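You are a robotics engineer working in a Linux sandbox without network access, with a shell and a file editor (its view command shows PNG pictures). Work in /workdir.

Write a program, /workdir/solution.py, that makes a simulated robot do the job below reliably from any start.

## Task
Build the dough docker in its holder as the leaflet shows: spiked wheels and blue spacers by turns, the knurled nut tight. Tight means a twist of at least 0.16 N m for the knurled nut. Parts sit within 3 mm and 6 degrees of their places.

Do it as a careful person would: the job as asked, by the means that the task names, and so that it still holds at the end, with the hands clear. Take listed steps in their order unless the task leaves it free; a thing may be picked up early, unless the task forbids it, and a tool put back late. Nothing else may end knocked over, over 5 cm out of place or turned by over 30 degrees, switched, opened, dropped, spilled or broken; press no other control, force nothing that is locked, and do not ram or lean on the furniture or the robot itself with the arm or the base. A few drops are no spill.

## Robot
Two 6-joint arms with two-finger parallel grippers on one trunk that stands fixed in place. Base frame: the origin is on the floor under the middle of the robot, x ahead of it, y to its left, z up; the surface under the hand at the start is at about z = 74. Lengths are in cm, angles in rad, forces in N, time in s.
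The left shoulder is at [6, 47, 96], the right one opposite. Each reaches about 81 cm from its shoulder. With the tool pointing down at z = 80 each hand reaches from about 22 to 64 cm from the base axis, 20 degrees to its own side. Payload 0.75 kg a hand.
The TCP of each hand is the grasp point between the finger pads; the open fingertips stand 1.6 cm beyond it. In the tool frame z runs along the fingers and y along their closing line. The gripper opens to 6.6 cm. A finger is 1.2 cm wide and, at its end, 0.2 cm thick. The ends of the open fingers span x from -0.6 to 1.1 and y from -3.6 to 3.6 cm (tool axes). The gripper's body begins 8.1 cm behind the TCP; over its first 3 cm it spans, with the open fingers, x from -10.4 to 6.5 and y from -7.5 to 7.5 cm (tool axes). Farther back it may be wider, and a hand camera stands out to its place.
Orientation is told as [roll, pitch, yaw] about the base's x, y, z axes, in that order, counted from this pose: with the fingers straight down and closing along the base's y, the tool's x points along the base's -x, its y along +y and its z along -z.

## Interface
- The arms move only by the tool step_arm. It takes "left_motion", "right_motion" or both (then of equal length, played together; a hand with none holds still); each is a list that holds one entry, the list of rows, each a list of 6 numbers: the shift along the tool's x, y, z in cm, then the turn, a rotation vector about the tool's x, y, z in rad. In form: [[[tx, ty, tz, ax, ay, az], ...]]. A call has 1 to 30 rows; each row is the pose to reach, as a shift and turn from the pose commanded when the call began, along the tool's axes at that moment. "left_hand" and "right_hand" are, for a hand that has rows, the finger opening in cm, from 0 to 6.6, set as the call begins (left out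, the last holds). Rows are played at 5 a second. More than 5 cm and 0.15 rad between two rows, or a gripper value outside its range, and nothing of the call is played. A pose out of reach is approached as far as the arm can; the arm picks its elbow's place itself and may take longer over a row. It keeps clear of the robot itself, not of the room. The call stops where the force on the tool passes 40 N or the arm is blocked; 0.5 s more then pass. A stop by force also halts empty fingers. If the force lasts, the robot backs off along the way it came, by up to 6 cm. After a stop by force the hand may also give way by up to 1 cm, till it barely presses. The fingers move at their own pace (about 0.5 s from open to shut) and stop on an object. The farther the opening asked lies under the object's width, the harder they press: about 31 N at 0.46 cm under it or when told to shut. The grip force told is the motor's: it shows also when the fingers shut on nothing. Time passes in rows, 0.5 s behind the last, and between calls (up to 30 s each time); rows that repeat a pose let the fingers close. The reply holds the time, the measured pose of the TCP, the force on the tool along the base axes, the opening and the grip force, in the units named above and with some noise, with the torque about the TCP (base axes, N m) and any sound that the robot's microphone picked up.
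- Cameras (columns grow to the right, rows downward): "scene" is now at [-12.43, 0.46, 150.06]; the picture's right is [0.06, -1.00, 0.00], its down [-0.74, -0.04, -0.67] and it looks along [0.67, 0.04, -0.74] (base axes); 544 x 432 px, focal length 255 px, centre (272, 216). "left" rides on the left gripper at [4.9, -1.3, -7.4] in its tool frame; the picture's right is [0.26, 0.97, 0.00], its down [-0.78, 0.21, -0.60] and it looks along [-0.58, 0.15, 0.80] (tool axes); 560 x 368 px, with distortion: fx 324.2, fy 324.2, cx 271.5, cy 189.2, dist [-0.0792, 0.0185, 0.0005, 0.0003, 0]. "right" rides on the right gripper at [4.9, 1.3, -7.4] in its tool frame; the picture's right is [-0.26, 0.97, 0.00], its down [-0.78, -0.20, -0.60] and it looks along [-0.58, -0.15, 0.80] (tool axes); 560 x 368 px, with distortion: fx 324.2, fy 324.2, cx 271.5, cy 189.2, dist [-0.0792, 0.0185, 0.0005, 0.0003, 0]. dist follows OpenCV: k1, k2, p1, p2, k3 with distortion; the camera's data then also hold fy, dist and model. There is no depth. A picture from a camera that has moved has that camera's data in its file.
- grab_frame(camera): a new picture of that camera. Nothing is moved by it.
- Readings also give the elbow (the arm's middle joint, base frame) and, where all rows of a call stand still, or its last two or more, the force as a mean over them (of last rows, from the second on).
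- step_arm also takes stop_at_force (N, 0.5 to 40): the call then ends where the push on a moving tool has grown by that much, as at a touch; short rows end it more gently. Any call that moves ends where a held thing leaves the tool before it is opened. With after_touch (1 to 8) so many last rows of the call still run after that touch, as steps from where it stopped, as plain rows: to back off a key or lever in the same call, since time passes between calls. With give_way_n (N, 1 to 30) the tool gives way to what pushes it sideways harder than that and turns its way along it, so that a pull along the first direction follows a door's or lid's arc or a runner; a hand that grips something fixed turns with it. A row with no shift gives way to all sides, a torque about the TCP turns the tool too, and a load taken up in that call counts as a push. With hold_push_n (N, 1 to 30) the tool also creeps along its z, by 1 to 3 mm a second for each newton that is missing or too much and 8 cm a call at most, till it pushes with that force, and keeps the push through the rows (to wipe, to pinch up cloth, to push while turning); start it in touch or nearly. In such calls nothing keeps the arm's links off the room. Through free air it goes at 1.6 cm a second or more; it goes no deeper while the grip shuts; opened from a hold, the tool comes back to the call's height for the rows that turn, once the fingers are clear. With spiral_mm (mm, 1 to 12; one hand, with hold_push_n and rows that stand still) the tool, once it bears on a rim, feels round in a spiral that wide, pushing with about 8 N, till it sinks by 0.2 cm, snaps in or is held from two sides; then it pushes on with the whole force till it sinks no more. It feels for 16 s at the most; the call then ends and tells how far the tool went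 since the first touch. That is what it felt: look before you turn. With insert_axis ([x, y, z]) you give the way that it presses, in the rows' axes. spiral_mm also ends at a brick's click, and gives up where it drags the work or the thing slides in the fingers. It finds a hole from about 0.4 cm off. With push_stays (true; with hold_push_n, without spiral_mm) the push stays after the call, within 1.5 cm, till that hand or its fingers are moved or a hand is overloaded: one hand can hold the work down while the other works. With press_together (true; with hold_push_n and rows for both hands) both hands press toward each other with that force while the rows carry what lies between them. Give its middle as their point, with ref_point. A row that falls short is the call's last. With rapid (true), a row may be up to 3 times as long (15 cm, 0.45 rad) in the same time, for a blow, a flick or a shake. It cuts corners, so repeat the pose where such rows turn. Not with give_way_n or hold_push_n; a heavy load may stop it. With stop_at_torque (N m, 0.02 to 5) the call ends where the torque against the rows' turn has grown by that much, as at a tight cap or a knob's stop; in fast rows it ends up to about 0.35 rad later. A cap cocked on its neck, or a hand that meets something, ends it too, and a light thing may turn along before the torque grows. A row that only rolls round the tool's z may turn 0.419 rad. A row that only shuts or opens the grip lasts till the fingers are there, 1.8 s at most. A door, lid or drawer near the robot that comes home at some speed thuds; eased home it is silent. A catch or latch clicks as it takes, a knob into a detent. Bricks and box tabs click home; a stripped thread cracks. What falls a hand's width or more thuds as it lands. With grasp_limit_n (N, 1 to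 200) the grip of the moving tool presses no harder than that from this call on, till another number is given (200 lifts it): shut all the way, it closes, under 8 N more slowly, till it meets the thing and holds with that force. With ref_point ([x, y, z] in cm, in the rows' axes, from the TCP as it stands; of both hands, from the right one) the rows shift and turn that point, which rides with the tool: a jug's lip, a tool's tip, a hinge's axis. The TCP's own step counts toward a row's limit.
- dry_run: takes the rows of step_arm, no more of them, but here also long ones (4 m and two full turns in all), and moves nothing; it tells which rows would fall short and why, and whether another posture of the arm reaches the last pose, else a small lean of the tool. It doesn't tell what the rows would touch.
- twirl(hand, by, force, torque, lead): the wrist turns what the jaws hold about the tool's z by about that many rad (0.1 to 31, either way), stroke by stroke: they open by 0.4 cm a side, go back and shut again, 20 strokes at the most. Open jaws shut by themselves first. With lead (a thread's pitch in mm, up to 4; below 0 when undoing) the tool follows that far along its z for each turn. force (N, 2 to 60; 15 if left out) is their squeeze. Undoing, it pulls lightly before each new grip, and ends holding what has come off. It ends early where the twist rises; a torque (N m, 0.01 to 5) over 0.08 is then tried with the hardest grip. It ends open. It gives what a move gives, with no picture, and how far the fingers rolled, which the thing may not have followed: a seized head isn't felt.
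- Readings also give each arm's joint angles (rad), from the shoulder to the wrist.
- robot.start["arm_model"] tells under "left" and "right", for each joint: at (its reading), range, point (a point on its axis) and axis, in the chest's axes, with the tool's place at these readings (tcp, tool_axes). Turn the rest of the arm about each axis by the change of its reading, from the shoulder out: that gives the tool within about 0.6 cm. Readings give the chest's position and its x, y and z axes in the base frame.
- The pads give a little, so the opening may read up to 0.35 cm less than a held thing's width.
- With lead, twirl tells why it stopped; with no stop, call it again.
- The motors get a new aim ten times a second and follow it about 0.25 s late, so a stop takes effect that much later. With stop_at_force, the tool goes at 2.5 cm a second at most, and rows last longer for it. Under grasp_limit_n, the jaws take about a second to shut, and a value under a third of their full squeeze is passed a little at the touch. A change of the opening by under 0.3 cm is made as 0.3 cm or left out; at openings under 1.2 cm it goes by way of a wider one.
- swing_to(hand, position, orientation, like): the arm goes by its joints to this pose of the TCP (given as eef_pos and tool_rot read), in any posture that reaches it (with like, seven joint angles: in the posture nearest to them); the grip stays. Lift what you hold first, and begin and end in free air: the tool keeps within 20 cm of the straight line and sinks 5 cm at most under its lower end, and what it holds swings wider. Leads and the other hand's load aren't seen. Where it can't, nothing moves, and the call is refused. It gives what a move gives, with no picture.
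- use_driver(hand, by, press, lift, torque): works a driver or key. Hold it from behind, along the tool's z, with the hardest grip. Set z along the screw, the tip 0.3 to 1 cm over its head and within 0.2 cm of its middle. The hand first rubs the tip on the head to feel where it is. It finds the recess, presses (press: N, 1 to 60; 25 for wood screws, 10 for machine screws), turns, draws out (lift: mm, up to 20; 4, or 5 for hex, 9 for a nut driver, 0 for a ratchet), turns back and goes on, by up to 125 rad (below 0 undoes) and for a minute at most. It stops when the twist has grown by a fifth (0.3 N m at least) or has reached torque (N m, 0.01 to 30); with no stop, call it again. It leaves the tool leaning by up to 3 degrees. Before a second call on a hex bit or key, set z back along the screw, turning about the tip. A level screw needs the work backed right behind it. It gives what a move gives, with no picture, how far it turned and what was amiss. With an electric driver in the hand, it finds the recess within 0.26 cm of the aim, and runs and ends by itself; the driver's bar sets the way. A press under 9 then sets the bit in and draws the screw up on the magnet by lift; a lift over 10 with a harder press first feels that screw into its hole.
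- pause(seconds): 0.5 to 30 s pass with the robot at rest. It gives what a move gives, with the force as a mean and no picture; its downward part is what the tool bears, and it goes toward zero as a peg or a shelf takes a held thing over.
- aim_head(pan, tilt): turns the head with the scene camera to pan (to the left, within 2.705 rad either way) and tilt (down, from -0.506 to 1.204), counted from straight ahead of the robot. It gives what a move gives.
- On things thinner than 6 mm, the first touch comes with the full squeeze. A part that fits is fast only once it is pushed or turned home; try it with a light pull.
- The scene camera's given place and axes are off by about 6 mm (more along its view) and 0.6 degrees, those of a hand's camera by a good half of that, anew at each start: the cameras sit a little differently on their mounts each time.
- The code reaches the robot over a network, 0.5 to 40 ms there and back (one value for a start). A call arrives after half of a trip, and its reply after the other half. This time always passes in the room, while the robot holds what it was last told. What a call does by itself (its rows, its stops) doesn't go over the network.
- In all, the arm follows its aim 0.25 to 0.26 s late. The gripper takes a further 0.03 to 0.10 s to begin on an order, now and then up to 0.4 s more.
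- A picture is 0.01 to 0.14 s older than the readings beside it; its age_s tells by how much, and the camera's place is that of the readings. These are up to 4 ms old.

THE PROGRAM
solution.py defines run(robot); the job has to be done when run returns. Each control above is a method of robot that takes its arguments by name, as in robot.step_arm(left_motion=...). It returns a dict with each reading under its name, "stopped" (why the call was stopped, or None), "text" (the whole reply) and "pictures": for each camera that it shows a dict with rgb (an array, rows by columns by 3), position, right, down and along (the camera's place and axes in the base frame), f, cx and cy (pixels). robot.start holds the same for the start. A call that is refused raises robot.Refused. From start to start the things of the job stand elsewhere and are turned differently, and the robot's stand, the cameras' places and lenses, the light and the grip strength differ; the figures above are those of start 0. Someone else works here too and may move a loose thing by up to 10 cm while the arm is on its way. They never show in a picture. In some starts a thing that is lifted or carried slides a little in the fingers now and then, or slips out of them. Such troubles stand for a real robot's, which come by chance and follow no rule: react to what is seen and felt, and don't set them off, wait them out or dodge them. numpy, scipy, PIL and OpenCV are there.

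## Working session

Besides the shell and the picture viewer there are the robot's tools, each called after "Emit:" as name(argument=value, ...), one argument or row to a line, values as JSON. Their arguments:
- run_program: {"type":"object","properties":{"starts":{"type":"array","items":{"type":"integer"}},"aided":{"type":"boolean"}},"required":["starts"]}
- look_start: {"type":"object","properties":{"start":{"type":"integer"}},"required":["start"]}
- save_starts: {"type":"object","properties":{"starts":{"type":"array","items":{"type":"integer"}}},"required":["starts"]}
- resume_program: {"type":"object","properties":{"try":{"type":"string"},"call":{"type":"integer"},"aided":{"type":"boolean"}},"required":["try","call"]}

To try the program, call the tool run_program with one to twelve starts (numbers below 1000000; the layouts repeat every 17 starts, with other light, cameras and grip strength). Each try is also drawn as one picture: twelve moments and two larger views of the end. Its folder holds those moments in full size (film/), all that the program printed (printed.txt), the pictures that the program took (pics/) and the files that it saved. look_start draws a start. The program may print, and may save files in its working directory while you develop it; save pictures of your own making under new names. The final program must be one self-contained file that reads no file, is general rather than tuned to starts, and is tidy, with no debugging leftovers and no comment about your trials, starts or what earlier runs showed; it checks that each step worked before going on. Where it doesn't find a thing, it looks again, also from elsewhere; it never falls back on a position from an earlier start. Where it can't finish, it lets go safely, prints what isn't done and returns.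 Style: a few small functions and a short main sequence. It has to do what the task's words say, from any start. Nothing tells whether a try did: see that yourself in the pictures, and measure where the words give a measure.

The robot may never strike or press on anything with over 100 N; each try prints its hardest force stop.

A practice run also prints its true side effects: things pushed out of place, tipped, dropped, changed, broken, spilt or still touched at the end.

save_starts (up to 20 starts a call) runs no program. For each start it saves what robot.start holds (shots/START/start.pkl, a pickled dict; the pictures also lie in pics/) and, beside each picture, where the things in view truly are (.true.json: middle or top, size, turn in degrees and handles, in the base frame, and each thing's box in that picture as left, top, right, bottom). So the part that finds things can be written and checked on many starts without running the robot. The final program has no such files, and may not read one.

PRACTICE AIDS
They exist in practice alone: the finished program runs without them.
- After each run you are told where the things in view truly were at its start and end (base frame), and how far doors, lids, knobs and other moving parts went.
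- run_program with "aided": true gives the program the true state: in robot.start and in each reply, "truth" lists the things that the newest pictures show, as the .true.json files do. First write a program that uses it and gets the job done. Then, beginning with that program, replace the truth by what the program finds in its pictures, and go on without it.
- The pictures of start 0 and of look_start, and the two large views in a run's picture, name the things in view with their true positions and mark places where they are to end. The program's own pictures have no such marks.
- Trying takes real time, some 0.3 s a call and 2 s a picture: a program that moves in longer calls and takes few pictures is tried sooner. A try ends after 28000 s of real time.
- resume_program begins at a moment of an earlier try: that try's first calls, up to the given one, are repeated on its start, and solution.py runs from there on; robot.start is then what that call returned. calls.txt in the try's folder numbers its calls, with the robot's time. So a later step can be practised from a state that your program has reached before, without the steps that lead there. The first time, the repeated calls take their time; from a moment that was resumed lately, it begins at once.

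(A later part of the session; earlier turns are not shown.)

```bash
cd /workdir && cat src/a_geo.py src/b_models.py src/c_view.py
```

```text
"""Builds the dough docker in its holder: the frame, wheels and spacers by turns, the nut.

Lengths are in cm, angles in rad, and a pose is a 4 x 4 matrix in the base frame.
"""
from collections import Counter, namedtuple
from contextlib import suppress
from itertools import product

import cv2
import numpy as np
from scipy.spatial.transform import Rotation

TABLE = 74.0


class Unfinished(Exception):
    """A step could not be done."""


# ---------------------------------------------------------------- poses and shapes

def shift(x=0.0, y=0.0, z=0.0):
    pose = np.eye(4)
    pose[:3, 3] = x, y, z
    return pose


def turn(x=0.0, y=0.0, z=0.0):
    pose = np.eye(4)
    pose[:3, :3] = cv2.Rodrigues(np.array([x, y, z], float))[0]
    return pose


def moved(step):
    """The pose of a shift and a rotation vector, given as six numbers."""
    return shift(*step[:3]) @ turn(*step[3:6])


def step_between(start, end):
    """The shift and rotation vector that lead from one pose to another, in the first's axes."""
    pose = inverse(start) @ end
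    return np.r_[pose[:3, 3], Rotation.from_matrix(pose[:3, :3]).as_rotvec()]


def apply(pose, points):
    return np.asarray(points, float) @ pose[:3, :3].T + pose[:3, 3]


def lifted(pose, height):
    return shift(z=height) @ pose


def heading(pose):
    return np.arctan2(pose[1, 0], pose[0, 0])


def upright(point, yaw=0.0):
    return shift(*point) @ turn(z=yaw)


def on_table(x, y, yaw=0.0):
    return upright((x, y, TABLE), yaw)


def tool(point, yaw, lean=0.0):
    """A tool pose with a level closing line; the fingers lean toward the camera's side, yaw."""
    return upright(point, yaw) @ turn(y=-lean) @ turn(x=np.pi)


def line(start, end, pitch=1.5):
    """The poses on the straight way from start to end."""
    step = step_between(start, end)
    count = int(max(norm(step[:3]) / pitch, norm(step[3:]) / 0.1)) + 1
    return [start @ moved(step * k / count) for k in range(1, count + 1)]


def ring(radius, z, count=32):
    angles = np.arange(count) * 2 * np.pi / count
    return np.c_[radius * np.cos(angles), radius * np.sin(angles), np.full(count, z)]


def lathed(*profile, count=32):
    """The corners of a round body about z, from (radius, z) pairs."""
    return np.vstack([ring(radius, z, count) for radius, z in profile])


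def block(xs, ys, zs):
    return np.array([(x, y, z) for x in xs for y in ys for z in zs], float)


inverse, norm = np.linalg.inv, np.linalg.norm


# ---------------------------------------------------------------- the things

# A solid is convex. Its edge lists the changes of (light, green, blue) of which one is met on
# leaving it, each scaled to 1; against numbers the solids behind that edge, 0 for none.
Solid = namedtuple("Solid", "corners edge against", defaults=(None, (0,)))
# A kind of thing: its solids, its patches of colour from above, the turns in which it is sought,
# its radius and thickness if it is round, and the frame's own pose if it is a lying frame.
Kind = namedtuple("Kind", "name solids patches turns radius thickness lying", defaults=(0, 0, None))
# Something that stands in a hand's way: a rectangle grown by a radius, up to a height.
Obstacle = namedtuple("Obstacle", "pose half radius top")


class Thing:
    def __init__(self, kind, pose):
        self.kind, self.pose = kind, pose


def placed(pose, solids):
    return [solid._replace(corners=apply(pose, solid.corners)) for solid in solids]


TO_GREEN, TO_LIGHT, TO_DARK, FROM_BLUE = [(0, 25, 0)], [(5, 0, 0)], [(-5, 0, 0)], [(0, 0, -5)]
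TO_ANY = TO_GREEN + TO_LIGHT + TO_DARK
DARK, STEEL, CREAM, BLUE, WOOD = range(5)
ALONG_X = turn(y=np.pi / 2)

SOCKET, RING_TOP, RING_RADIUS = shift(-7.5, 0, 0), 2.6, 1.8
PLATE = block((-12.5, 12.5), (-5, 5), (0.2, 0.95))
HOLDER = Kind("holder", [
    Solid(PLATE, TO_GREEN),
    Solid(apply(SOCKET, ring(RING_RADIUS, RING_TOP)), TO_DARK, (0, 1)),
    Solid(apply(SOCKET, ring(0.845, RING_TOP)), TO_LIGHT, (2,)),
    Solid(block((6, 8.44), (-2.19, 2.19), (1, 10.7)), TO_GREEN),
], {DARK: [PLATE]}, np.radians(range(0, 180, 3)))

# The frame's origin is its threaded tip; z runs up the axle and x along the handle.
FOOT, COLLAR, THREAD, WIRE_X, HANDLE_Z = -16.0, -12.6, -1.4, 5.0, -7.12
SEAT = SOCKET @ shift(z=17.2)


def frame_solids(edge, girth=1.0):
    """The steel rods, which seem thinner where their sides mirror the table, then the handle."""
    handle = shift(z=HANDLE_Z) @ ALONG_X
    rods = [(np.eye(4), 0.8, FOOT + 0.05, -14.6), (shift(z=-13.62) @ ALONG_X, 0.37, 1, WIRE_X - 0.9),
            (np.eye(4), 1.1, -14.6, COLLAR - 0.08), (shift(WIRE_X), 0.37, -12.7, HANDLE_Z - 0.9),
            (handle, 0.37, WIRE_X + 0.9, 8), (np.eye(4), 0.5, COLLAR, THREAD), (np.eye(4), 0.39, THREAD, -0.05)]
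    return ([Solid(apply(pose, lathed((radius * girth, start), (radius * girth, end))), edge)
             for pose, radius, start, end in rods]
            + [Solid(apply(handle, lathed((0.9, 8.03), (1.31, 9.3), (1.31, 18.6), (0.9, 19.2))), [(0, 0, 3)])])


def lying_frame(side):
    """The frame lying on one side or the other, about its middle."""
    lying = shift(-8, -8 * side, 1.48) @ turn(x=side * (np.pi / 2 - 0.025))
    solids = [solid._replace(edge=TO_GREEN) for solid in placed(lying, frame_solids(None, 0.85))]
    patches = {STEEL: [solid.corners for solid in solids[:-1]], WOOD: [solids[-1].corners]}
    return Kind("frame", solids, patches, np.radians(range(0, 360, 4)), lying=lying)


FRAME, LYING_FRAMES = Kind("frame", frame_solids(TO_ANY), {}, []), [lying_frame(1), lying_frame(-1)]
PINCH = shift(z=-2.3)  # where fingers hold the axle, and about which point it is seen from above
FRAME_FROM_ABOVE = placed(inverse(PINCH), [
    *frame_solids(None)[3:5], frame_solids(None)[1], Solid(ring(1.1, COLLAR), TO_DARK + TO_GREEN),
    *frame_solids(None)[5:], Solid(ring(0.29, 0), TO_LIGHT + TO_GREEN, (0, 6))])
FRAME_BALLS = np.array([(0, 0, z, 1.2) for z in range(-15, 0, 3)] + [(4.5, 0, -13, 1.2)]
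                       + [(x, 0, HANDLE_Z, 1.7) for x in range(6, 20, 3)])

SPIKES = [apply(shift(z=0.7) @ turn(z=k * np.pi / 6) @ ALONG_X, lathed((0.28, 1.8), (0.135, 2.78), count=8))
          for k in range(12)]
WHEEL = Kind("wheel", [Solid(spike, TO_GREEN + TO_DARK) for spike in SPIKES] + [
    Solid(lathed((1.8, 0.35), (1.8, 1.05)), TO_GREEN + TO_DARK),
    Solid(ring(0.54, 1.4), TO_LIGHT + TO_DARK, (13,)),
], {CREAM: SPIKES + [ring(1.8, 0)]}, np.radians(range(0, 30, 6)), 2.8, 1.4)
SPACER = Kind("spacer", [
    Solid(lathed((1.0, 0), (1.0, 1.0)), FROM_BLUE),
    Solid(ring(0.55, 1.0), TO_LIGHT + TO_DARK, (1,)),
], {BLUE: [ring(1.0, 0)]}, [0.0], 1.0, 1.0)
NUT = Kind("nut", [
    Solid(ring(1.325, 1.5), TO_GREEN + TO_DARK),
    Solid(ring(0.415, 1.5), TO_LIGHT + TO_DARK, (1,)),
], {STEEL: [ring(1.3, 0)]}, [0.0], 1.35, 1.5)
STACK = [WHEEL, SPACER] * 4 + [WHEEL]
ORDER = [FRAME, *STACK, NUT]

TIP = block((-0.2, 0.8), (0, 0.17), (1.65,))
KNUCKLE = np.array([(-1.47, 0.35, -2), (1.6, 0.35, -2), (-1.47, 1.78, -2), (1.5, 1.78, -2)])


def finger_solids(opening):
    """The ends of the two fingers, then the rest of them, in the tool's axes."""
    middle = (TIP.mean(0) + 3 * KNUCKLE) / 4 + (TIP[[0, 2, 1, 3]] - TIP.mean(0)) / 4
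    pieces = [(np.r_[TIP, middle], TO_LIGHT), (np.r_[middle, block((-3.2, 2.6), (0.5, 3.6), (-5.5,))], None)]
    return [Solid((corners + (0, opening / 2, 0)) * (1, side, 1), edge)
            for corners, edge in pieces for side in (1, -1)]


# ---------------------------------------------------------------- pictures

Fit = namedtuple("Fit", "pose support covariance")


def sample(image, pixels):
    pixels = pixels.astype(np.float32)
    return cv2.remap(image, pixels[..., 0], pixels[..., 1], cv2.INTER_LINEAR)


def best_of(fits):
    return max(fits, key=lambda fit: fit.support, default=Fit(None, 0.0, None))


def camera_pose(picture):
    pose = shift(*picture["position"])
    axes = np.c_[picture["right"], picture["down"], picture["along"]]
    pose[:3, :3] = Rotation.from_matrix(axes).as_matrix()
    return pose


class View:
    """A picture, its camera's pose, and the pixels that are hidden by known things."""

    def __init__(self, picture, pose):
        self.picture, self.pose = picture, pose
        self.rgb = cv2.GaussianBlur(picture["rgb"].astype(np.float32), (0, 0), 0.7)
        red, green, blue = cv2.split(np.log(cv2.GaussianBlur(self.rgb, (0, 0), 0.7) + 6))
        self.colour = np.dstack([(red + green + blue) / 3, green - (red + blue) / 2, blue - red])
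        self.hidden = np.ones(red.shape, np.uint8)
        self.hidden[3:-3, 3:-3] = 0

    def project(self, points):
        local = apply(inverse(self.pose), points)
        flat = np.clip(local[..., :2] / np.maximum(local[..., 2:], 0.5), -2, 2)
        k1, k2 = self.picture.get("dist", (0, 0))[:2]
        square = (flat ** 2).sum(-1, keepdims=True)
        flat = flat * (1 + k1 * square + k2 * square ** 2)
        return flat * self.picture["f"] + (self.picture["cx"], self.picture["cy"])

    def outline(self, corners):
        """Points along the outline of a convex body, their pixels and the outward normals."""
        local = apply(inverse(self.pose), corners)
        flat = local[:, :2] / np.maximum(local[:, 2:], 0.5) * self.picture["f"]
        hull = cv2.convexHull(flat.astype(np.float32), returnPoints=False)[:, 0]
        hull = np.r_[hull, hull[0]]
        along = np.r_[0, np.cumsum(norm(np.diff(flat[hull], axis=0), axis=1))]
        stops = np.linspace(0, along[-1], int(np.clip(along[-1] / 3, 12, 250)), endpoint=False)
        points, ahead = (np.array([np.interp(stops + extra, along, column)
                                   for column in corners[hull].T]).T for extra in (0.3, 0.4))
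        pixels = self.project(points)
        tangents = self.project(ahead) - pixels
        return points, pixels, tangents[:, ::-1] * (1, -1) / (norm(tangents, axis=1)[:, None] + 1e-9)

    def hide(self, solids, pose, margin=4):
        for solid in solids:
            pixels = self.outline(apply(pose, solid.corners))[1].astype(np.int32)
            cv2.fillPoly(self.hidden, [pixels], 1)
            cv2.polylines(self.hidden, [pixels], True, 1, 2 * margin + 1)

    def edges(self, solids, pose, span):
        """Seeks each solid's outline within span pixels of where the pose puts it.

        Gives the points sought, the pixels found, the normals, and which were found.
        """
        outlines = [self.outline(apply(pose, solid.corners)) for solid in solids]
        labels = np.zeros_like(self.hidden)
        for number, (_, pixels, _) in enumerate(outlines, 1):
            cv2.fillPoly(labels, [np.round(pixels).astype(np.int32)], number)
        labels[self.hidden > 0] = 255
        offsets = np.arange(-span - 2, span + 2.1, 0.5)
        results = []
        for number, (solid, (points, pixels, normals)) in enumerate(zip(solids, outlines), 1):
            outside, inside = (labels[tuple(np.clip(np.round(pixels + side * normals).astype(int)[:, ::-1],
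                                                    0, np.array(labels.shape) - 1).T)] for side in (2.5, -2))
            keep = np.isin(outside, solid.against) & (inside <= number)
            if solid.edge is None or not keep.any():
                continue
            probes = pixels[keep, None] + offsets[:, None] * normals[keep, None]
            rgb, colour = sample(self.rgb, probes), sample(self.colour, probes)
            slope = norm(rgb[:, 6:-2] - rgb[:, 2:-6], axis=2)
            change = (colour[:, 8:] - colour[:, :-8]) @ np.transpose(solid.edge)
            match = np.clip(change.max(2), 0, 1) * (sample(self.hidden, probes)[:, 4:-4] == 0)
            peak = (slope[:, 1:-1] >= slope[:, :-2]) & (slope[:, 1:-1] > slope[:, 2:])
            score = peak * (match * np.sqrt(slope) * np.exp(-(offsets[4:-4] / span) ** 2))[:, 1:-1]
            rows, best = np.arange(len(score)), score.argmax(1) + 1
            before, at, after = (slope[rows, best + k] for k in (-1, 0, 1))
            found = offsets[best + 4] + np.clip((after - before) / (8 * at - 4 * before - 4 * after + 1e-6), -0.5, 0.5)
            results.append((points[keep], pixels[keep] + found[:, None] * normals[keep], normals[keep],
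                            (match[rows, best] > 0.5) & (score.max(1) > 0)))
        return [np.concatenate(part) for part in zip(*results)]

    def fit(self, solids, guess, spread, spans=(8, 5, 3, 2)):
        """Moves the guessed pose, within about spread, till the solids' outlines lie on edges.

        The support is the share of the visible outline that then has an edge within a pixel.
        A seventh unknown takes up the blur, which puts all edges a little out or in.
        """
        state, stiffness = np.zeros(7), np.diag(1 / np.r_[spread, 0.4] ** 2)
        for span in spans:
            pose = guess @ moved(state)
            found = self.edges(solids, pose, span)
            if not found or found[3].sum() < 10:
                return Fit(guess, 0.0, None)
            points, pixels, normals, good = found
            points = apply(inverse(pose), points)

            def misses(state):
                projected = self.project(apply(guess @ moved(state), points))
                return ((projected - pixels) * normals).sum(1) + state[6]

            for scale in (span / 2, span / 3, span / 4):
                miss = misses(state)
                slopes = np.array([misses(state + 1e-5 * unit) - miss for unit in np.eye(7)]) / 1e-5
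                weighted = slopes * good / (1 + (miss / scale) ** 2) ** 2
                covariance = inverse(weighted @ slopes.T + stiffness)
                state = state - covariance @ (weighted @ miss + stiffness @ state)
        return Fit(guess @ moved(state), np.mean(good & (abs(misses(state)) < 1)), covariance[:6, :6])

    def seek(self, solids, guess, spread, reach, spans=(12, 8, 5, 3, 2)):
        """As fit, but unless that is plainly right, also from starts up to reach across the picture."""
        fits, steps = [self.fit(solids, guess, spread, spans)], np.linspace(-reach, reach, 5)
        if fits[0].support < 0.8:
            starts = block(steps, steps, [0]) @ self.pose[:3, :3].T
            fits += [self.fit(solids, shift(*start) @ guess, spread, spans) for start in starts]
        return best_of(fits)
```

```bash
cd /workdir && cat src/d_arm.py src/e_maps.py
```

```text
# ---------------------------------------------------------------- the arms

UPPER_ARM, FOREARM, HAND = np.array([5.955, 0, 30]), 30.0, 19.98
LOWEST = np.array([-3.0, -1.7, 0.3, -3.0, 0.15, -3.03])
HIGHEST = np.array([3.0, 1.215, 3.05, 3.0, 2.17, 3.03])
SPARE = np.array([0.1, 0.04, 0.33, 0.2, 0.15, 0.1])
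OPEN = 6.6
# Balls (x, y, z, radius) that enclose the hand, and a finger whose pad lies at y = 0.
HAND_BALLS = np.array([(0, 5.5, -9.2, 2.4), (0, -5.5, -9.2, 2.4), (0, 0, -10, 3.2), (4.7, 1, -8.6, 2.2),
                       (4.7, -1, -8.6, 2.2), (-6, 0, -12.2, 3), (-10, 0, -12.2, 4.2), (0, 0, -15, 4), (0, 0, -20, 4)])
FINGER_BALLS = np.array([(0.3, 0.1, 1.2, 0.55), (0.25, 0.45, 0.2, 0.9), (0.1, 0.9, -1.6, 1.4),
                         (0, 1.5, -4.2, 2.3), (0, 2, -7, 2.3)])


class Arm:
    """An arm with soft, sticky joints whose readings are off by fixed errors.

    Joints are given as they are read; poses as they truly are.
    """

    def __init__(self, robot, side, errors):
        self.robot, self.side = robot, side
        self.sign = 1 if side == "left" else -1
        self.shoulder = np.array([6, 47 * self.sign, 96.0])
        self.rest = tool((34, 42 * self.sign, TABLE + 27), np.pi - 0.5 * self.sign)
        self.errors = errors  # of the six joints, then of the camera's mount
        self.sag = np.zeros(6)
        self.held = None  # a thing, with its pose in the tool's axes
        self.read(robot.start)
        self.aim = self.forward(self.joints)
        self.mount = inverse(self.aim) @ camera_pose(robot.start["pictures"][side])
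        self.mount[:3, 3] = 4.855, -1.29 * self.sign, -7.385

    def links(self, joints):
        """The poses of the elbow and of the TCP."""
        elbow = shift(*self.shoulder) @ turn(z=joints[0]) @ turn(y=joints[1]) @ shift(*UPPER_ARM) @ turn(y=joints[2])
        wrist = elbow @ shift(z=FOREARM) @ turn(z=joints[3]) @ turn(y=joints[4]) @ turn(z=joints[5])
        return elbow, wrist @ shift(z=HAND)

    def forward(self, joints):
        return self.links(joints)[1]

    def backward(self, pose):
        x, y, z = pose[:3, 3] - HAND * pose[:3, 2] - self.shoulder
        upper, kink = norm(UPPER_ARM), np.arctan2(UPPER_ARM[0], UPPER_ARM[2])
        bend = np.arccos(np.clip((x * x + y * y + z * z - upper ** 2 - FOREARM ** 2) / (2 * upper * FOREARM), -1, 1))
        pitch = np.arctan2(np.hypot(x, y), z) - np.arctan2(FOREARM * np.sin(bend), upper + FOREARM * np.cos(bend))
        wrist = turn(y=-pitch - bend) @ turn(z=-np.arctan2(y, x)) @ pose
        return np.array([np.arctan2(y, x), pitch - kink, bend + kink, np.arctan2(wrist[1, 2], wrist[0, 2]),
                         np.arccos(np.clip(wrist[2, 2], -1, 1)), np.arctan2(wrist[2, 1], -wrist[2, 0])])

    def joints_for(self, pose):
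        return self.backward(pose) - self.errors[:6]

    def reaches(self, pose, spare=1.0):
        joints = self.joints_for(pose)
        return (joints > LOWEST + spare * SPARE).all() and (joints < HIGHEST - spare * SPARE).all()

    def eased(self, pose, point):
        """The pose, leaned about a point toward the shoulder as far as the arm's reach asks."""
        axis = np.cross((0, 0, 1), self.shoulder - point)
        for lean in (0, 0.1, 0.2):
            leaned = shift(*point) @ turn(*lean * axis / norm(axis)) @ shift(*-point) @ pose
            if self.reaches(leaned):
                break
        return leaned

    @property
    def pose(self):
        return self.forward(self.joints + self.errors[:6])

    def camera(self, joints, errors):
        return self.forward(joints + errors[:6]) @ self.mount @ moved(errors[6:])

    def balls(self, joints, opening=None, bare=False):
        """Balls that enclose the forearm, the hand and, unless bare, its load."""
        elbow, pose = self.links(joints + self.errors[:6])
        finger = FINGER_BALLS + (0, (self.opening if opening is None else opening) / 2, 0, 0)
        hand = np.r_[HAND_BALLS, finger, finger * (1, -1, 1, 1)]
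        if self.held and not bare:
            kind = self.held.kind
            load = FRAME_BALLS if kind is FRAME else np.array([(0, 0, kind.thickness / 2, kind.radius)])
            hand = np.r_[hand, np.c_[apply(self.held.pose, load[:, :3]), load[:, 3]]]
        forearm = apply(elbow, [(0, 0, z) for z in (0, 8, 16, 24)])
        return np.r_[np.c_[apply(pose, hand[:, :3]), hand[:, 3]], np.c_[forearm, [4] * 4]]

    def path(self, stops):
        """Joint angles through some stops, as far apart as rows may be."""
        path = [stops[0]]
        for stop in stops[1:]:
            fine = [self.forward(joints) for joints in np.linspace(path[-1], stop, 7)]
            steps = np.array([step_between(*pair) for pair in zip(fine, fine[1:])])
            count = 6 * max(norm(steps[:, :3], axis=1).max() / 4.7, norm(steps[:, 3:], axis=1).max() / 0.14)
            path += list(np.linspace(path[-1], stop, int(count) + 2)[1:])
        return path

    def steadied(self, joints):
        """Like the given joint angles, but such that a frame that hangs from the fingers stays upright."""
        if not (self.held and self.opening < 1.5 and self.held.kind is FRAME):
            return joints
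        frame = self.forward(joints) @ self.held.pose
        steady = self.backward(upright(frame[:3, 3], heading(frame)) @ inverse(self.held.pose))
        return np.clip(np.r_[steady[:5], joints[5]], LOWEST, HIGHEST)

    def read(self, reply):
        pose = shift(*reply[self.side + "_eef_pos"])
        pose[:3, :3] = Rotation.from_euler("xyz", reply[self.side + "_tool_rot"]).as_matrix()
        self.joints = self.backward(pose @ turn(y=np.pi))
        self.opening, self.squeeze = reply[self.side + "_opening"], reply[self.side + "_gripper_force"]
        self.push, self.twist = reply[self.side + "_contact_force"][2], pose[:3, 2] @ reply[self.side + "_torque"]
        self.stopped = reply.get("stopped") or ""

    def look(self):
        picture = self.robot.grab_frame(camera=self.side)["pictures"][self.side]
        return View(picture, self.camera(self.joints, self.errors))

    def friction(self, joints):
        """How far the aim must lead each joint to move it."""
        reach = norm(self.forward(joints)[:2, 3] - self.shoulder[:2])
        return np.array([4, 2 + 0.15 * reach, 4.5, 1.5, 1.5, 4]) / 1000

    def play(self, aims, opening=None, **options):
        """Plays the aims as rows; tells whether all were played."""
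        for first in range(0, len(aims), 30):
            rows = aims[first:first + 30]
            call = {self.side + "_motion": [[step_between(self.aim, pose).tolist() for pose in rows]]}
            if opening is not None:
                call[self.side + "_hand"] = float(opening)
            reply = self.robot.step_arm(**call, **options)
            self.read(reply)
            short = self.stopped or "out of reach" in reply["text"]
            if "measured one" in self.stopped:
                self.aim = self.forward(self.joints)
            else:
                self.aim = self.forward(self.joints - self.sag) if short or "hold_push_n" in options else rows[-1]
            if self.held and self.squeeze < 5:
                self.let_go(OPEN)
                raise Unfinished(f"something slipped out of the {self.side} hand")
            if short:
                return False
        return True

    def grip(self, opening, **options):
        self.play([self.aim] * 4, opening, **options)

    def let_go(self, opening):
        self.held = None
        self.grip(opening)

    def roll(self, angle, pace=0.41, **options):
        """Turns the last joint alone to an angle."""
        by = angle - self.backward(self.aim)[5]
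        steps = np.linspace(0, by, int(abs(by) / pace) + 2)
        return self.play([self.aim @ turn(z=step) for step in steps], **options)

    def follow(self, path, opening=None, free=True):
        """Moves through a list of joint angles, leading each joint by its friction.

        In free air, what is left of the lag is taken as the sag of the joints.
        """
        aims, before = [self.aim], self.joints
        for joints in np.clip(path, LOWEST, HIGHEST):
            way = np.sign(joints - before) * (abs(joints - before) > 0.0008)
            lead, before = way * self.friction(joints), joints
            aim = self.forward(joints - self.sag + lead)
            step = step_between(aims[-1], aim)
            aims += [aim] if norm(step[:3]) < 4.9 and norm(step[3:]) < 0.147 else line(aims[-1], aim, 4.5)
        played = self.play(aims[1:] + aims[-1:], opening)
        if played and free:
            self.sag += (self.joints - joints) * abs(way)
        return played

    def slide(self, goal, opening=None, free=True, pitch=1.5):
        """Moves straight to a pose."""
        return self.follow([self.joints_for(pose) for pose in line(self.pose, goal, pitch)], opening, free)

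    def miss(self, goal):
        step = step_between(self.pose, goal)
        return max(norm(step[:3]), 6 * norm(step[3:]))

    def settle(self, goal, within=0.1, tries=4):
        """Moves straight to a pose and corrects till the readings show that it is there."""
        for _ in range(tries):
            if self.miss(goal) < within:
                return True
            self.slide(goal)
        return self.miss(goal) < within

    def sink(self, goal):
        """Comes slowly down to a pose; tells how high over it the hand stays."""
        self.slide(goal, free=False, pitch=0.7)
        return self.pose[2, 3] - goal[2, 3]

    def land(self, goal, feel=1.2):
        """Comes down till the hand bears on something, at most by feel under a pose, and eases off there."""
        free = self.push
        for depth in np.arange(-0.3, feel + 0.1, 0.3):
            if self.sink(lifted(goal, -depth)) > 0.4 or self.push > free + 4:
                break
        self.sink(lifted(goal, self.pose[2, 3] - goal[2, 3] + 0.05))


# ---------------------------------------------------------------- the table from above

CELL, CORNER = 0.25, np.array([12.0, -62.0])
GRID = np.moveaxis(np.mgrid[:300, :496], 0, 2) * CELL + CORNER


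def cell(point):
    return tuple(np.clip(np.round((np.asarray(point)[..., :2] - CORNER) / CELL).astype(int),
                         0, np.array(GRID.shape[:2]) - 1).T)


def disc(radius):
    size = 2 * int(radius / CELL) + 1
    return cv2.getStructuringElement(cv2.MORPH_ELLIPSE, (size, size))


class Overhead:
    """A view laid out just over the table, as shares of the colours that things have."""

    def __init__(self, view):
        pixels = view.project(np.dstack([GRID, np.full(GRID.shape[:2], TABLE + 1)]))
        self.seen = sample(1 - view.hidden, pixels) > 0
        light, green, blue = cv2.split(sample(view.colour, pixels))
        smooth = cv2.blur(green, (9, 9)) - 0.3 * cv2.blur(abs(blue), (9, 9))
        self.colours = np.zeros((5, *light.shape), np.float32)
        self.table = self.light = np.zeros_like(self.seen)
        if self.seen.sum() < 100:
            return
        table = self.seen & (smooth >= np.percentile(smooth[self.seen], 75))
        other = np.clip((np.median(green[table]) - green - 0.025) / 0.05, 0, 1)
        blue = blue - np.median(blue[table])
        around = cv2.medianBlur(np.clip(light * 40, 0, 255).astype(np.uint8), 41) / 40
        self.colours[BLUE] = np.clip((blue - 0.15) / 0.2, 0, 1)
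        self.colours[WOOD] = np.clip((-blue - 0.3) / 0.2, 0, 1)
        grey = other * (1 - self.colours[BLUE]) * (1 - self.colours[WOOD])
        self.colours[DARK] = other * np.clip((np.percentile(light[table], 90) + 0.1 - light) / 0.2, 0, 1)
        self.colours[STEEL] = grey * np.clip((light - around + 0.5) / 0.3, 0, 1)
        self.colours[CREAM] = grey * np.clip((light - around) / 0.15, 0, 1)
        self.table = self.seen & (other < 0.5) & (self.colours[BLUE] < 0.5)
        self.light = self.seen & ~self.table & (light > np.median(light[table]) - 0.1)

    def matches(self, kind, least):
        """The places where the kind's patches show, and not around them: (score, pose), best first."""
        reach = int(max(norm(patch[:, :2], axis=1).max() for patch in sum(kind.patches.values(), [])) / CELL) + 8
        coarse = 2 if reach > 30 else 1
        shrink = lambda image: cv2.blur(np.float32(image), (coarse, coarse))[::coarse, ::coarse]
        images = {colour: shrink(self.colours[colour] * self.seen) for colour in kind.patches}
        scores = np.zeros((len(kind.turns), *shrink(self.seen).shape), np.float32)
        for score, yaw in zip(scores, kind.turns):
            for colour, patches in kind.patches.items():
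                shape = np.zeros((2 * reach + 1,) * 2, np.uint8)
                for patch in patches:
                    corners = apply(turn(z=yaw), patch)[:, 1::-1] / CELL + reach
                    cv2.fillConvexPoly(shape, cv2.convexHull(np.int32(corners * 16)), 1, shift=4)
                around = cv2.dilate(shape, disc(1.3)) - cv2.dilate(shape, disc(0.3))
                kernel = shrink(shape) / shrink(shape).sum() - shrink(around) / shrink(around).sum()
                score += cv2.filter2D(images[colour], -1, kernel, borderType=cv2.BORDER_CONSTANT) / len(images)
        best = scores.max(0)
        peaks = np.argwhere((best > least) & (best == cv2.dilate(best, disc(max(kind.radius, 1.5)))))
        found = [(best[i, j], on_table(*GRID[i * coarse, j * coarse], kind.turns[scores[:, i, j].argmax()]))
                 for i, j in peaks]
        return sorted(found, key=lambda match: -match[0])

    def share(self, pose, inner, outer):
        """How much of a band round a place is seen to be bare table."""
        distance = norm(GRID - pose[:2, 3], axis=2)
        return self.table[(distance >= inner) & (distance < outer)].mean()
```

```bash
cd /workdir && cat src/f_bench.py src/g_survey.py
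```

```text
# ---------------------------------------------------------------- the bench and what lies on it

# A way to do something: the poses that an arm goes through, and the width of what it grips.
Option = namedtuple("Option", "cost arm poses width", defaults=(None,))
YAWS = np.radians(range(0, 360, 15))
ROBOT_BASE = Obstacle(shift(-33, 0, 0), (50, 70), 0.6, 84.0)
ON_TABLE = np.array([1, 1, 0.05, 0.005, 0.005, 0.2])


def footprint(thing):
    """What a thing that lies or stands on the table keeps a hand away from."""
    if thing.kind is HOLDER:
        return [Obstacle(thing.pose, (12.5, 5), 0, TABLE + 1),
                Obstacle(thing.pose @ SOCKET, (0, 0), RING_RADIUS, TABLE + RING_TOP),
                Obstacle(thing.pose @ shift(7.2), (1.25, 2.2), 0, TABLE + 10.9)]
    if thing.kind.radius:
        return [Obstacle(thing.pose, (0, 0), thing.kind.radius, TABLE + thing.kind.thickness)]
    boxes = [(solid.corners.min(0), solid.corners.max(0)) for solid in thing.kind.solids]
    return [Obstacle(thing.pose @ shift(*(low + high) / 2), (high - low)[:2] / 2, 0, TABLE + high[2])
            for low, high in boxes]


def gap(obstacle, points):
    """How far points lie beside an obstacle."""
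    flat = (points[..., :2] - obstacle.pose[:2, 3]) @ obstacle.pose[:2, :2]
    beyond = abs(flat) - obstacle.half
    return norm(np.maximum(beyond, 0), axis=-1) + np.minimum(beyond.max(-1), 0) - obstacle.radius


def overlaps(thing, others, margin=0.0):
    """Whether a thing's outline comes within a margin of any of the others."""
    corners = apply(thing.pose, np.vstack([solid.corners for solid in thing.kind.solids]))
    return any(gap(obstacle, corners).min() < margin for other in others for obstacle in footprint(other))


def likeness(joints, postures, falloff):
    """A cost for being near any of some postures."""
    return sum(3 * np.exp(-falloff * norm(joints - posture)) for posture in postures)


def wide(width):
    """The opening with which to come at a thing."""
    return min(OPEN, width + 1.8)


class Bench:
    """Both arms, what is known of the table, and how to get about over it."""

    def __init__(self, robot):
        self.robot = robot
        self.state = np.zeros(30)  # the errors of both arms, the holder's x, y and yaw, and the head's errors in these
        self.doubt = np.diag(np.r_[([0.02] * 3 + [0.05] * 3 + [0.3] * 3 + [0.004] * 3) * 2, [1.2, 1.2, 0.015] * 2] ** 2)
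        self.left, self.right = Arm(robot, "left", self.state[:12]), Arm(robot, "right", self.state[12:24])
        self.arms = [self.left, self.right]
        self.holder = None
        self.things = []
        self.built = []
        self.bare = np.zeros(GRID.shape[:2], bool)
        self.seen = np.zeros(GRID.shape[:2], bool)
        self.room = 50 - GRID[..., 0]  # how far each place is from the leaflet
        self.shunned = []  # postures in which the present step went wrong
        self.asides = [0.0, 0.0]  # how far beside its place the axle's top has been seen
        self.chance = np.random.default_rng(0)

    @property
    def seat(self):
        return self.holder.pose @ SEAT

    def free_arms(self, point):
        """The arms that hold nothing, the nearest to a point first."""
        return sorted((arm for arm in self.arms if not arm.held), key=lambda arm: norm(arm.shoulder - point))

    def loose(self):
        """How many things of each name should be lying on the table."""
        return (Counter(kind.name for kind in ORDER[len(self.built):])
                - Counter(arm.held.kind.name for arm in self.arms if arm.held))

    def missing(self):
        return self.loose() - Counter(thing.kind.name for thing in self.things)

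    def lying(self, kind):
        return [thing for thing in self.things if thing.kind.name == kind.name]

    def frame_is_out(self):
        """Whether the frame is known to lie on the table or to be in a hand."""
        return bool(self.lying(FRAME)) or any(arm.held and arm.held.kind is FRAME for arm in self.arms)

    def way_upright(self, top):
        """The shift across the holder from the axle's top to where that is mostly seen, with the frame upright."""
        across = self.seat[:3, 1]
        self.asides.append(across @ (top - self.seat[:3, 3]))
        return across * (np.median(self.asides[-13:]) - self.asides[-1])

    def inside(self, points):
        """How far points lie within the table top, as far as it has been seen."""
        top = np.zeros(self.bare.shape, np.uint8)
        cv2.fillConvexPoly(top, cv2.convexHull(cv2.findNonZero(cv2.erode(np.uint8(self.bare), disc(1)))), 1)
        return cv2.distanceTransform(top, cv2.DIST_L2, 5)[cell(points)] * CELL

    def other(self, arm):
        return self.right if arm is self.left else self.left

    def obstacles(self, but=()):
        """All that stands in a hand's way but the given things; the holder's fork and the handle in it always do."""
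        obstacles = [ROBOT_BASE] + [part for thing in self.things if thing not in but for part in footprint(thing)]
        if self.holder:
            plate, socket, fork = footprint(self.holder)
            if not self.frame_is_out():
                socket = socket._replace(radius=WHEEL.radius, top=self.seat[2, 3])
                obstacles.append(Obstacle(self.holder.pose @ shift(4), (7, 0), 1.3, TABLE + 11.4))
            obstacles += [fork] + [plate, socket] * (self.holder not in but)
        return obstacles

    def clearance(self, balls, obstacles, others):
        """The least gap between some balls and the obstacles, the leaflet or the other arm's balls."""
        centres, radii = balls[:, :3], balls[:, 3]
        height = centres[:, 2] - TABLE
        beside = np.array([gap(obstacle, centres) for obstacle in obstacles] + [self.room[cell(centres)] + 0.25 * height])
        above = centres[:, 2] - np.array([obstacle.top for obstacle in obstacles] + [TABLE + 27])[:, None]
        gaps = np.hypot(np.maximum(beside, 0), np.maximum(above, 0)) + np.minimum(np.maximum(beside, above), 0)
        apart = norm(centres[:, None] - others[:, :3], axis=2) - others[:, 3]
        return (np.minimum(gaps.min(0), apart.min(1)) - radii).min()

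    def choose(self, options, but=()):
        """The cheapest option whose poses are all in reach and clear once an empty other hand is parked, or None."""
        obstacles, ranked = self.obstacles(but), []
        for option in options:
            arm = option.arm
            if all(arm.reaches(pose) for pose in option.poses):
                path = [arm.joints_for(pose) for pose in option.poses]
                strain = np.maximum(0, 3 - np.minimum(path - LOWEST, HIGHEST - np.array(path)) / SPARE).max(0).sum()
                effort = 0.3 * abs(path[0] - arm.joints).max() + 0.3 * strain + likeness(path[0], self.shunned, 2)
                ranked.append((option.cost + effort, option, path))
        best, least = None, np.inf
        for cost, option, path in sorted(ranked, key=lambda entry: entry[0]):
            if cost < least:
                balls = np.vstack([option.arm.balls(joints, option.width and wide(option.width)) for joints in path])
                other = self.other(option.arm)
                others = other.balls(other.joints if other.held else other.joints_for(other.rest), bare=other.held in but)
                room = self.clearance(balls, obstacles, others)
                cost += 2 * max(0, 1.2 - room)
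                if room > 0 and cost < least:
                    best, least = option._replace(cost=cost), cost
        return best

    def route(self, arm, goal):
        """Joint angles that lead to a pose without touching anything, by a detour if need be."""
        obstacles = self.obstacles() + [Obstacle(np.eye(4), (200, 200), 0, TABLE)]
        start, end, rest = arm.joints, arm.joints_for(goal), arm.joints_for(arm.rest)
        others = self.other(arm).balls(self.other(arm).joints)
        at_ends = min(self.clearance(arm.balls(joints), obstacles, others) for joints in (start, end))
        lifts = [np.array([0, -lift, 0, 0, 0, 0]) for lift in (0.12, 0.25, 0.4, 0.6)]
        back = arm.joints_for(arm.pose @ shift(z=-8))
        asides = self.chance.normal(0, 0.3, (40, 6))
        detours = ([[]] + [stops for lift in lifts for stops in ([(start + end) / 2 + lift], [start + lift, end + lift])]
                   + [[back, end + lift] for lift in lifts] + [[start + lift, rest, end + lift] for lift in lifts]
                   + [[(start + end) / 2 + aside] for aside in asides])
        tried = []
        for stops in detours:
            path = arm.path(np.clip([start, *stops, end], LOWEST, HIGHEST))
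            path = arm.path([start, *map(arm.steadied, path[1:-1]), path[-1]])
            checked = path[1:] + [(one + two) / 2 for one, two in zip(path, path[1:])]
            tried.append((self.clearance(np.vstack([arm.balls(joints) for joints in checked]), obstacles, others), path[1:]))
            if tried[-1][0] >= min(2.5, at_ends - 0.3):
                break
        room, path = max(tried, key=lambda entry: entry[0])
        if room < min(0.7, at_ends - 0.5):
            raise Unfinished(f"no free way for the {arm.side} arm")
        return path

    def travel(self, arm, goal, opening=None):
        """Takes a hand through free air to a pose, first parking the other if it is empty."""
        if goal is not arm.rest and not self.other(arm).held:
            self.park(self.other(arm))
        for _ in range(3):
            if arm.follow(self.route(arm, goal), opening):
                return
        raise Unfinished(f"the {arm.side} arm was stopped on its way")

    def park(self, arm):
        if arm.miss(arm.rest) > 5:
            self.travel(arm, arm.rest)

    def look(self, arm):
        """A picture by a hand's camera, with the fingers marked as hiding what is behind them."""
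        view = arm.look()
        view.hide(finger_solids(arm.opening), arm.pose)
        return view

    def work(self):
        """The solids of the holder and of what stands in it."""
        stack = [Solid(lathed((2.8, COLLAR), (2.8, 0)))] * (len(self.built) > 1)
        return HOLDER.solids + placed(SEAT, FRAME.solids + stack) * bool(self.built)

    def find_holder(self, view, spread):
        """The holder's pose by its plate; what stands on the plate tells which way round it is."""
        solids, fits = self.work(), []
        starts = [pose @ turn(z=yaw) @ shift(along) for _, pose in Overhead(view).matches(HOLDER, 0.3)[:2]
                  for yaw in (0, np.pi) for along in (0, -1.2, 1.2)]
        for start in starts + ([self.holder.pose] if self.holder else []):
            fit = view.fit(solids, start, spread, (14, 10, 7, 5, 3, 2))
            rest = view.fit([Solid(PLATE)] + solids[1:], fit.pose, [0.03] * 3 + [0.001] * 3, (2,))
            fits.append((fit.support + rest.support, fit))
        return max(fits, key=lambda entry: entry[0])[1] if fits else best_of([])

    def hide_known(self, view):
        """Marks what the robot, the holder and the work in it hide in a view."""
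        view.hide([Solid(block((15, 17.5), (y, y + 10), (TABLE + 3, 83.5))) for y in range(-70, 70, 10)], np.eye(4))
        view.hide(self.work(), self.holder.pose)

    def note(self, view):
        """Enters the loose things that a view shows, and drops those that have left their place."""
        self.hide_known(view)
        overhead, found = Overhead(view), [self.holder]
        for group in [LYING_FRAMES] * ("frame" in self.loose()) + [[WHEEL], [SPACER], [NUT]]:
            matches = [(score, Thing(kind, pose)) for kind in group for score, pose in overhead.matches(kind, 0.35)[:9]]
            for score, thing in sorted(matches, key=lambda match: -match[0]):
                kind, pose = thing.kind, thing.pose
                if self.room[cell(pose[:3, 3])] < 1 or overlaps(thing, found, -0.3):
                    continue
                fit = view.fit(kind.solids, pose, ON_TABLE, (5, 3, 2))
                if fit.support > (0.7 if kind.radius else 0.55):
                    found.append(Thing(kind, fit.pose))
                elif score > (0.45 if kind is SPACER else 0.6) and (
                        not kind.radius or overhead.share(pose, kind.radius + 0.8, kind.radius + 1.4) > 0.9):
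                    found.append(thing)
        self.things = found[1:] + [
            old for old in self.things
            if not overlaps(old, [new for new in found if new.kind.name == old.kind.name], 0.5 if old.kind.radius else 50)
            and overhead.share(old.pose, 0, (old.kind.radius or 4) + 1) < 0.97]
        self.bare[overhead.seen] = overhead.table[overhead.seen]
        self.seen |= cv2.erode(np.uint8(overhead.seen), disc(2)) > 0

    def viewpoints(self, arm, point, distance, slant=0.0):
        """Poses from which the camera sees a point in front of the fingers, best at some slant."""
        sight = arm.mount[:3, 3] + distance * np.array([-np.sin(0.43), 0, np.cos(0.43)])
        poses = [(abs(abs(lean - 0.43) - slant), tool(point, yaw, lean) @ shift(*-sight))
                 for yaw in YAWS for lean in (-0.45, -0.2, 0.1, 0.4, 0.7, 0.95)]
        return [Option(cost, arm, [pose]) for cost, pose in poses if (pose @ arm.mount)[0, 3] > 23]

    def look_at(self, point, distance, slant=0.0):
        """Looks at a point with the free hand that is best placed for it, if any is."""
        option = self.choose([one for arm in self.free_arms(point) for one in self.viewpoints(arm, point, distance, slant)])
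        if option:
            self.travel(option.arm, option.poses[0], OPEN)
        return option and self.look(option.arm)

    def learn(self, predict, seen, noise):
        """Kalman update of the state by a pose seen in a camera's axes; refuses a wild one."""
        state = self.state.copy()
        for _ in range(3):
            expected = predict(state)
            slopes = np.array([step_between(expected, predict(state + 1e-5 * unit)) for unit in np.eye(30)]).T / 1e-5
            miss = step_between(expected, seen) + slopes @ (state - self.state)
            weight = inverse(slopes @ self.doubt @ slopes.T + noise)
            gain = self.doubt @ slopes.T @ weight
            state = self.state + gain @ miss
        if miss @ weight @ miss > 40:
            return False
        self.state[:] = state
        self.doubt -= gain @ slopes @ self.doubt
        return True

    def errors_in(self, state, arm):
        return state[:12] if arm is self.left else state[12:24]

    def learn_mount(self, arm):
        """Finds how the camera sits on its mount, from the outline of the fingers."""
        view = arm.look()
        fits = [view.fit(finger_solids(arm.opening), arm.pose @ shift(*offset), [0.4] * 3 + [0.008] * 3, (24, 16, 10, 6, 3, 2))
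                for offset in block(*[(-0.3, 0, 0.3)] * 3)]
        fit = best_of(fits)
        return fit.support > 0.85 and self.learn(
            lambda state: inverse(arm.mount @ moved(self.errors_in(state, arm)[6:])), inverse(view.pose) @ fit.pose,
            fit.covariance + np.diag([0.01] * 3 + [0.004] * 3) ** 2)

    def learn_from_holder(self, arm, view):
        """Learns the arm's errors and the holder's place from a view of the holder."""
        def predict(state):
            return inverse(arm.camera(arm.joints, self.errors_in(state, arm))) @ on_table(*state[24:27])

        fit = self.find_holder(view, [1.5] * 3 + [0.06] * 3)
        fit = fit.support > 0.6 and view.fit(self.work(), fit.pose, [3] * 3 + [0.1] * 3, (4, 3, 2))
        if not fit or fit.support < 0.68 or np.trace(fit.covariance[:3, :3]) > 0.1:
            return False
        noise = fit.covariance + np.diag([0.12, 0.12, 0.25, 0.015, 0.015, 0.005]) ** 2
        if not self.learn(predict, inverse(view.pose) @ fit.pose, noise):
            return False
        view.pose = arm.camera(arm.joints, arm.errors)
        self.holder = Thing(HOLDER, on_table(*self.state[24:27]))
        return True

    def learn_from_head(self, view, seen):
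        """Takes the holder's place anew from where the head sees it, less the head's errors."""
        self.state[24:27] = np.r_[seen[:2, 3], heading(seen)] - self.state[27:]
        self.doubt[24:27] = -self.doubt[27:]
        self.doubt[:, 24:27] = -self.doubt[:, 27:]
        self.doubt[24:27, 24:27] += np.diag([0.2, 0.2, 0.01]) ** 2
        self.holder = Thing(HOLDER, on_table(*self.state[24:27]))
        view.pose = self.holder.pose @ inverse(on_table(*seen[:2, 3], heading(seen))) @ view.pose


# ---------------------------------------------------------------- getting to know the bench

def learn_mounts(bench):
    """Looks at each hand's fingers against the table, from its rest or from further in."""
    for arm in bench.arms:
        for inward in (0, 8, 16):
            bench.travel(arm, shift(y=-inward * arm.sign) @ arm.rest, OPEN)
            if bench.learn_mount(arm):
                break


def head_view(bench):
    for arm in bench.arms:
        bench.park(arm)
    picture = bench.robot.grab_frame(camera="scene")["pictures"]["scene"]
    return View(picture, camera_pose(picture))


def find_leaflet(bench, view):
    """Keeps the hands from the wide light patches in the far half of the table."""
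    light = np.uint8(Overhead(view).light & (GRID[..., 0] > 45) & (abs(GRID[..., 1]) < 45))
    light = cv2.morphologyEx(light, cv2.MORPH_OPEN, disc(0.5))
    outlines = cv2.findContours(light, cv2.RETR_EXTERNAL, cv2.CHAIN_APPROX_SIMPLE)[0]
    free = np.ones_like(light)
    for outline in outlines:
        if cv2.contourArea(outline) * CELL ** 2 > 80:
            cv2.fillConvexPoly(free, cv2.convexHull(outline), 0)
    outside, inside = (cv2.distanceTransform(side, cv2.DIST_L2, 5) * CELL for side in (free, 1 - free))
    bench.room = np.minimum(outside, 50) - inside


def locate_holder(bench):
    """Finds the holder with the head's camera, turning the head if need be; gives that view."""
    for pan, tilt in ((0, 0.9), (0.15, 1.0), (-0.15, 0.8), (0, 0.7)):
        view = head_view(bench)
        fit = bench.find_holder(view, [2, 2, 0.3, 0.01, 0.01, 0.1])
        if fit.support > 0.5:
            bench.learn_from_head(view, fit.pose)
            return view
        bench.robot.aim_head(pan=pan, tilt=tilt)
    raise Unfinished("the holder is not to be seen")


def calibrate(bench, arm, count):
    """Learns an arm's errors and the holder's place from some views of the holder, in unlike postures."""
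    used, failed = [], 0
    while len(used) - failed < count:
        option = bench.choose([one._replace(cost=one.cost + likeness(arm.joints_for(one.poses[0]), used, 1))
                               for one in bench.viewpoints(arm, bench.holder.pose[:3, 3], 33)])
        if option is None or failed == 5:
            raise Unfinished(f"the {arm.side} camera does not find the holder")
        bench.travel(arm, option.poses[0], OPEN)
        used.append(arm.joints)
        view = bench.look(arm)
        if bench.learn_from_holder(arm, view):
            bench.note(view)
        elif (failed := failed + 1) % 2 == 0:
            locate_holder(bench)


def search(bench):
    """Looks over the table, where it is least seen, till all the loose things are known; tells whether they are."""
    area = (GRID[..., 0] > 18) & (GRID[..., 0] < 72) & (abs(GRID[..., 1]) < 52) & (bench.room > 1)
    area &= gap(footprint(bench.holder)[0], GRID) > 3
    for distance in (30, 26):
        while bench.missing():
            unseen = cv2.blur(np.float32(area & ~bench.seen), (61, 61)) * (area & ~bench.seen)
            unseen /= 1 + (GRID[..., 1] / 30) ** 2
            if unseen.max() < 0.02:
                break
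            spot = GRID.reshape(-1, 2)[unseen.argmax()]
            view = bench.look_at(np.r_[spot, TABLE], distance)
            if view:
                bench.note(view)
            bench.seen |= norm(GRID - spot, axis=2) < 6
        bench.seen[:] = False
    return not bench.missing()


def survey(bench):
    learn_mounts(bench)
    view = locate_holder(bench)
    find_leaflet(bench, view)
    bench.note(view)
    for arm in bench.arms:
        calibrate(bench, arm, 3)
    search(bench)
```

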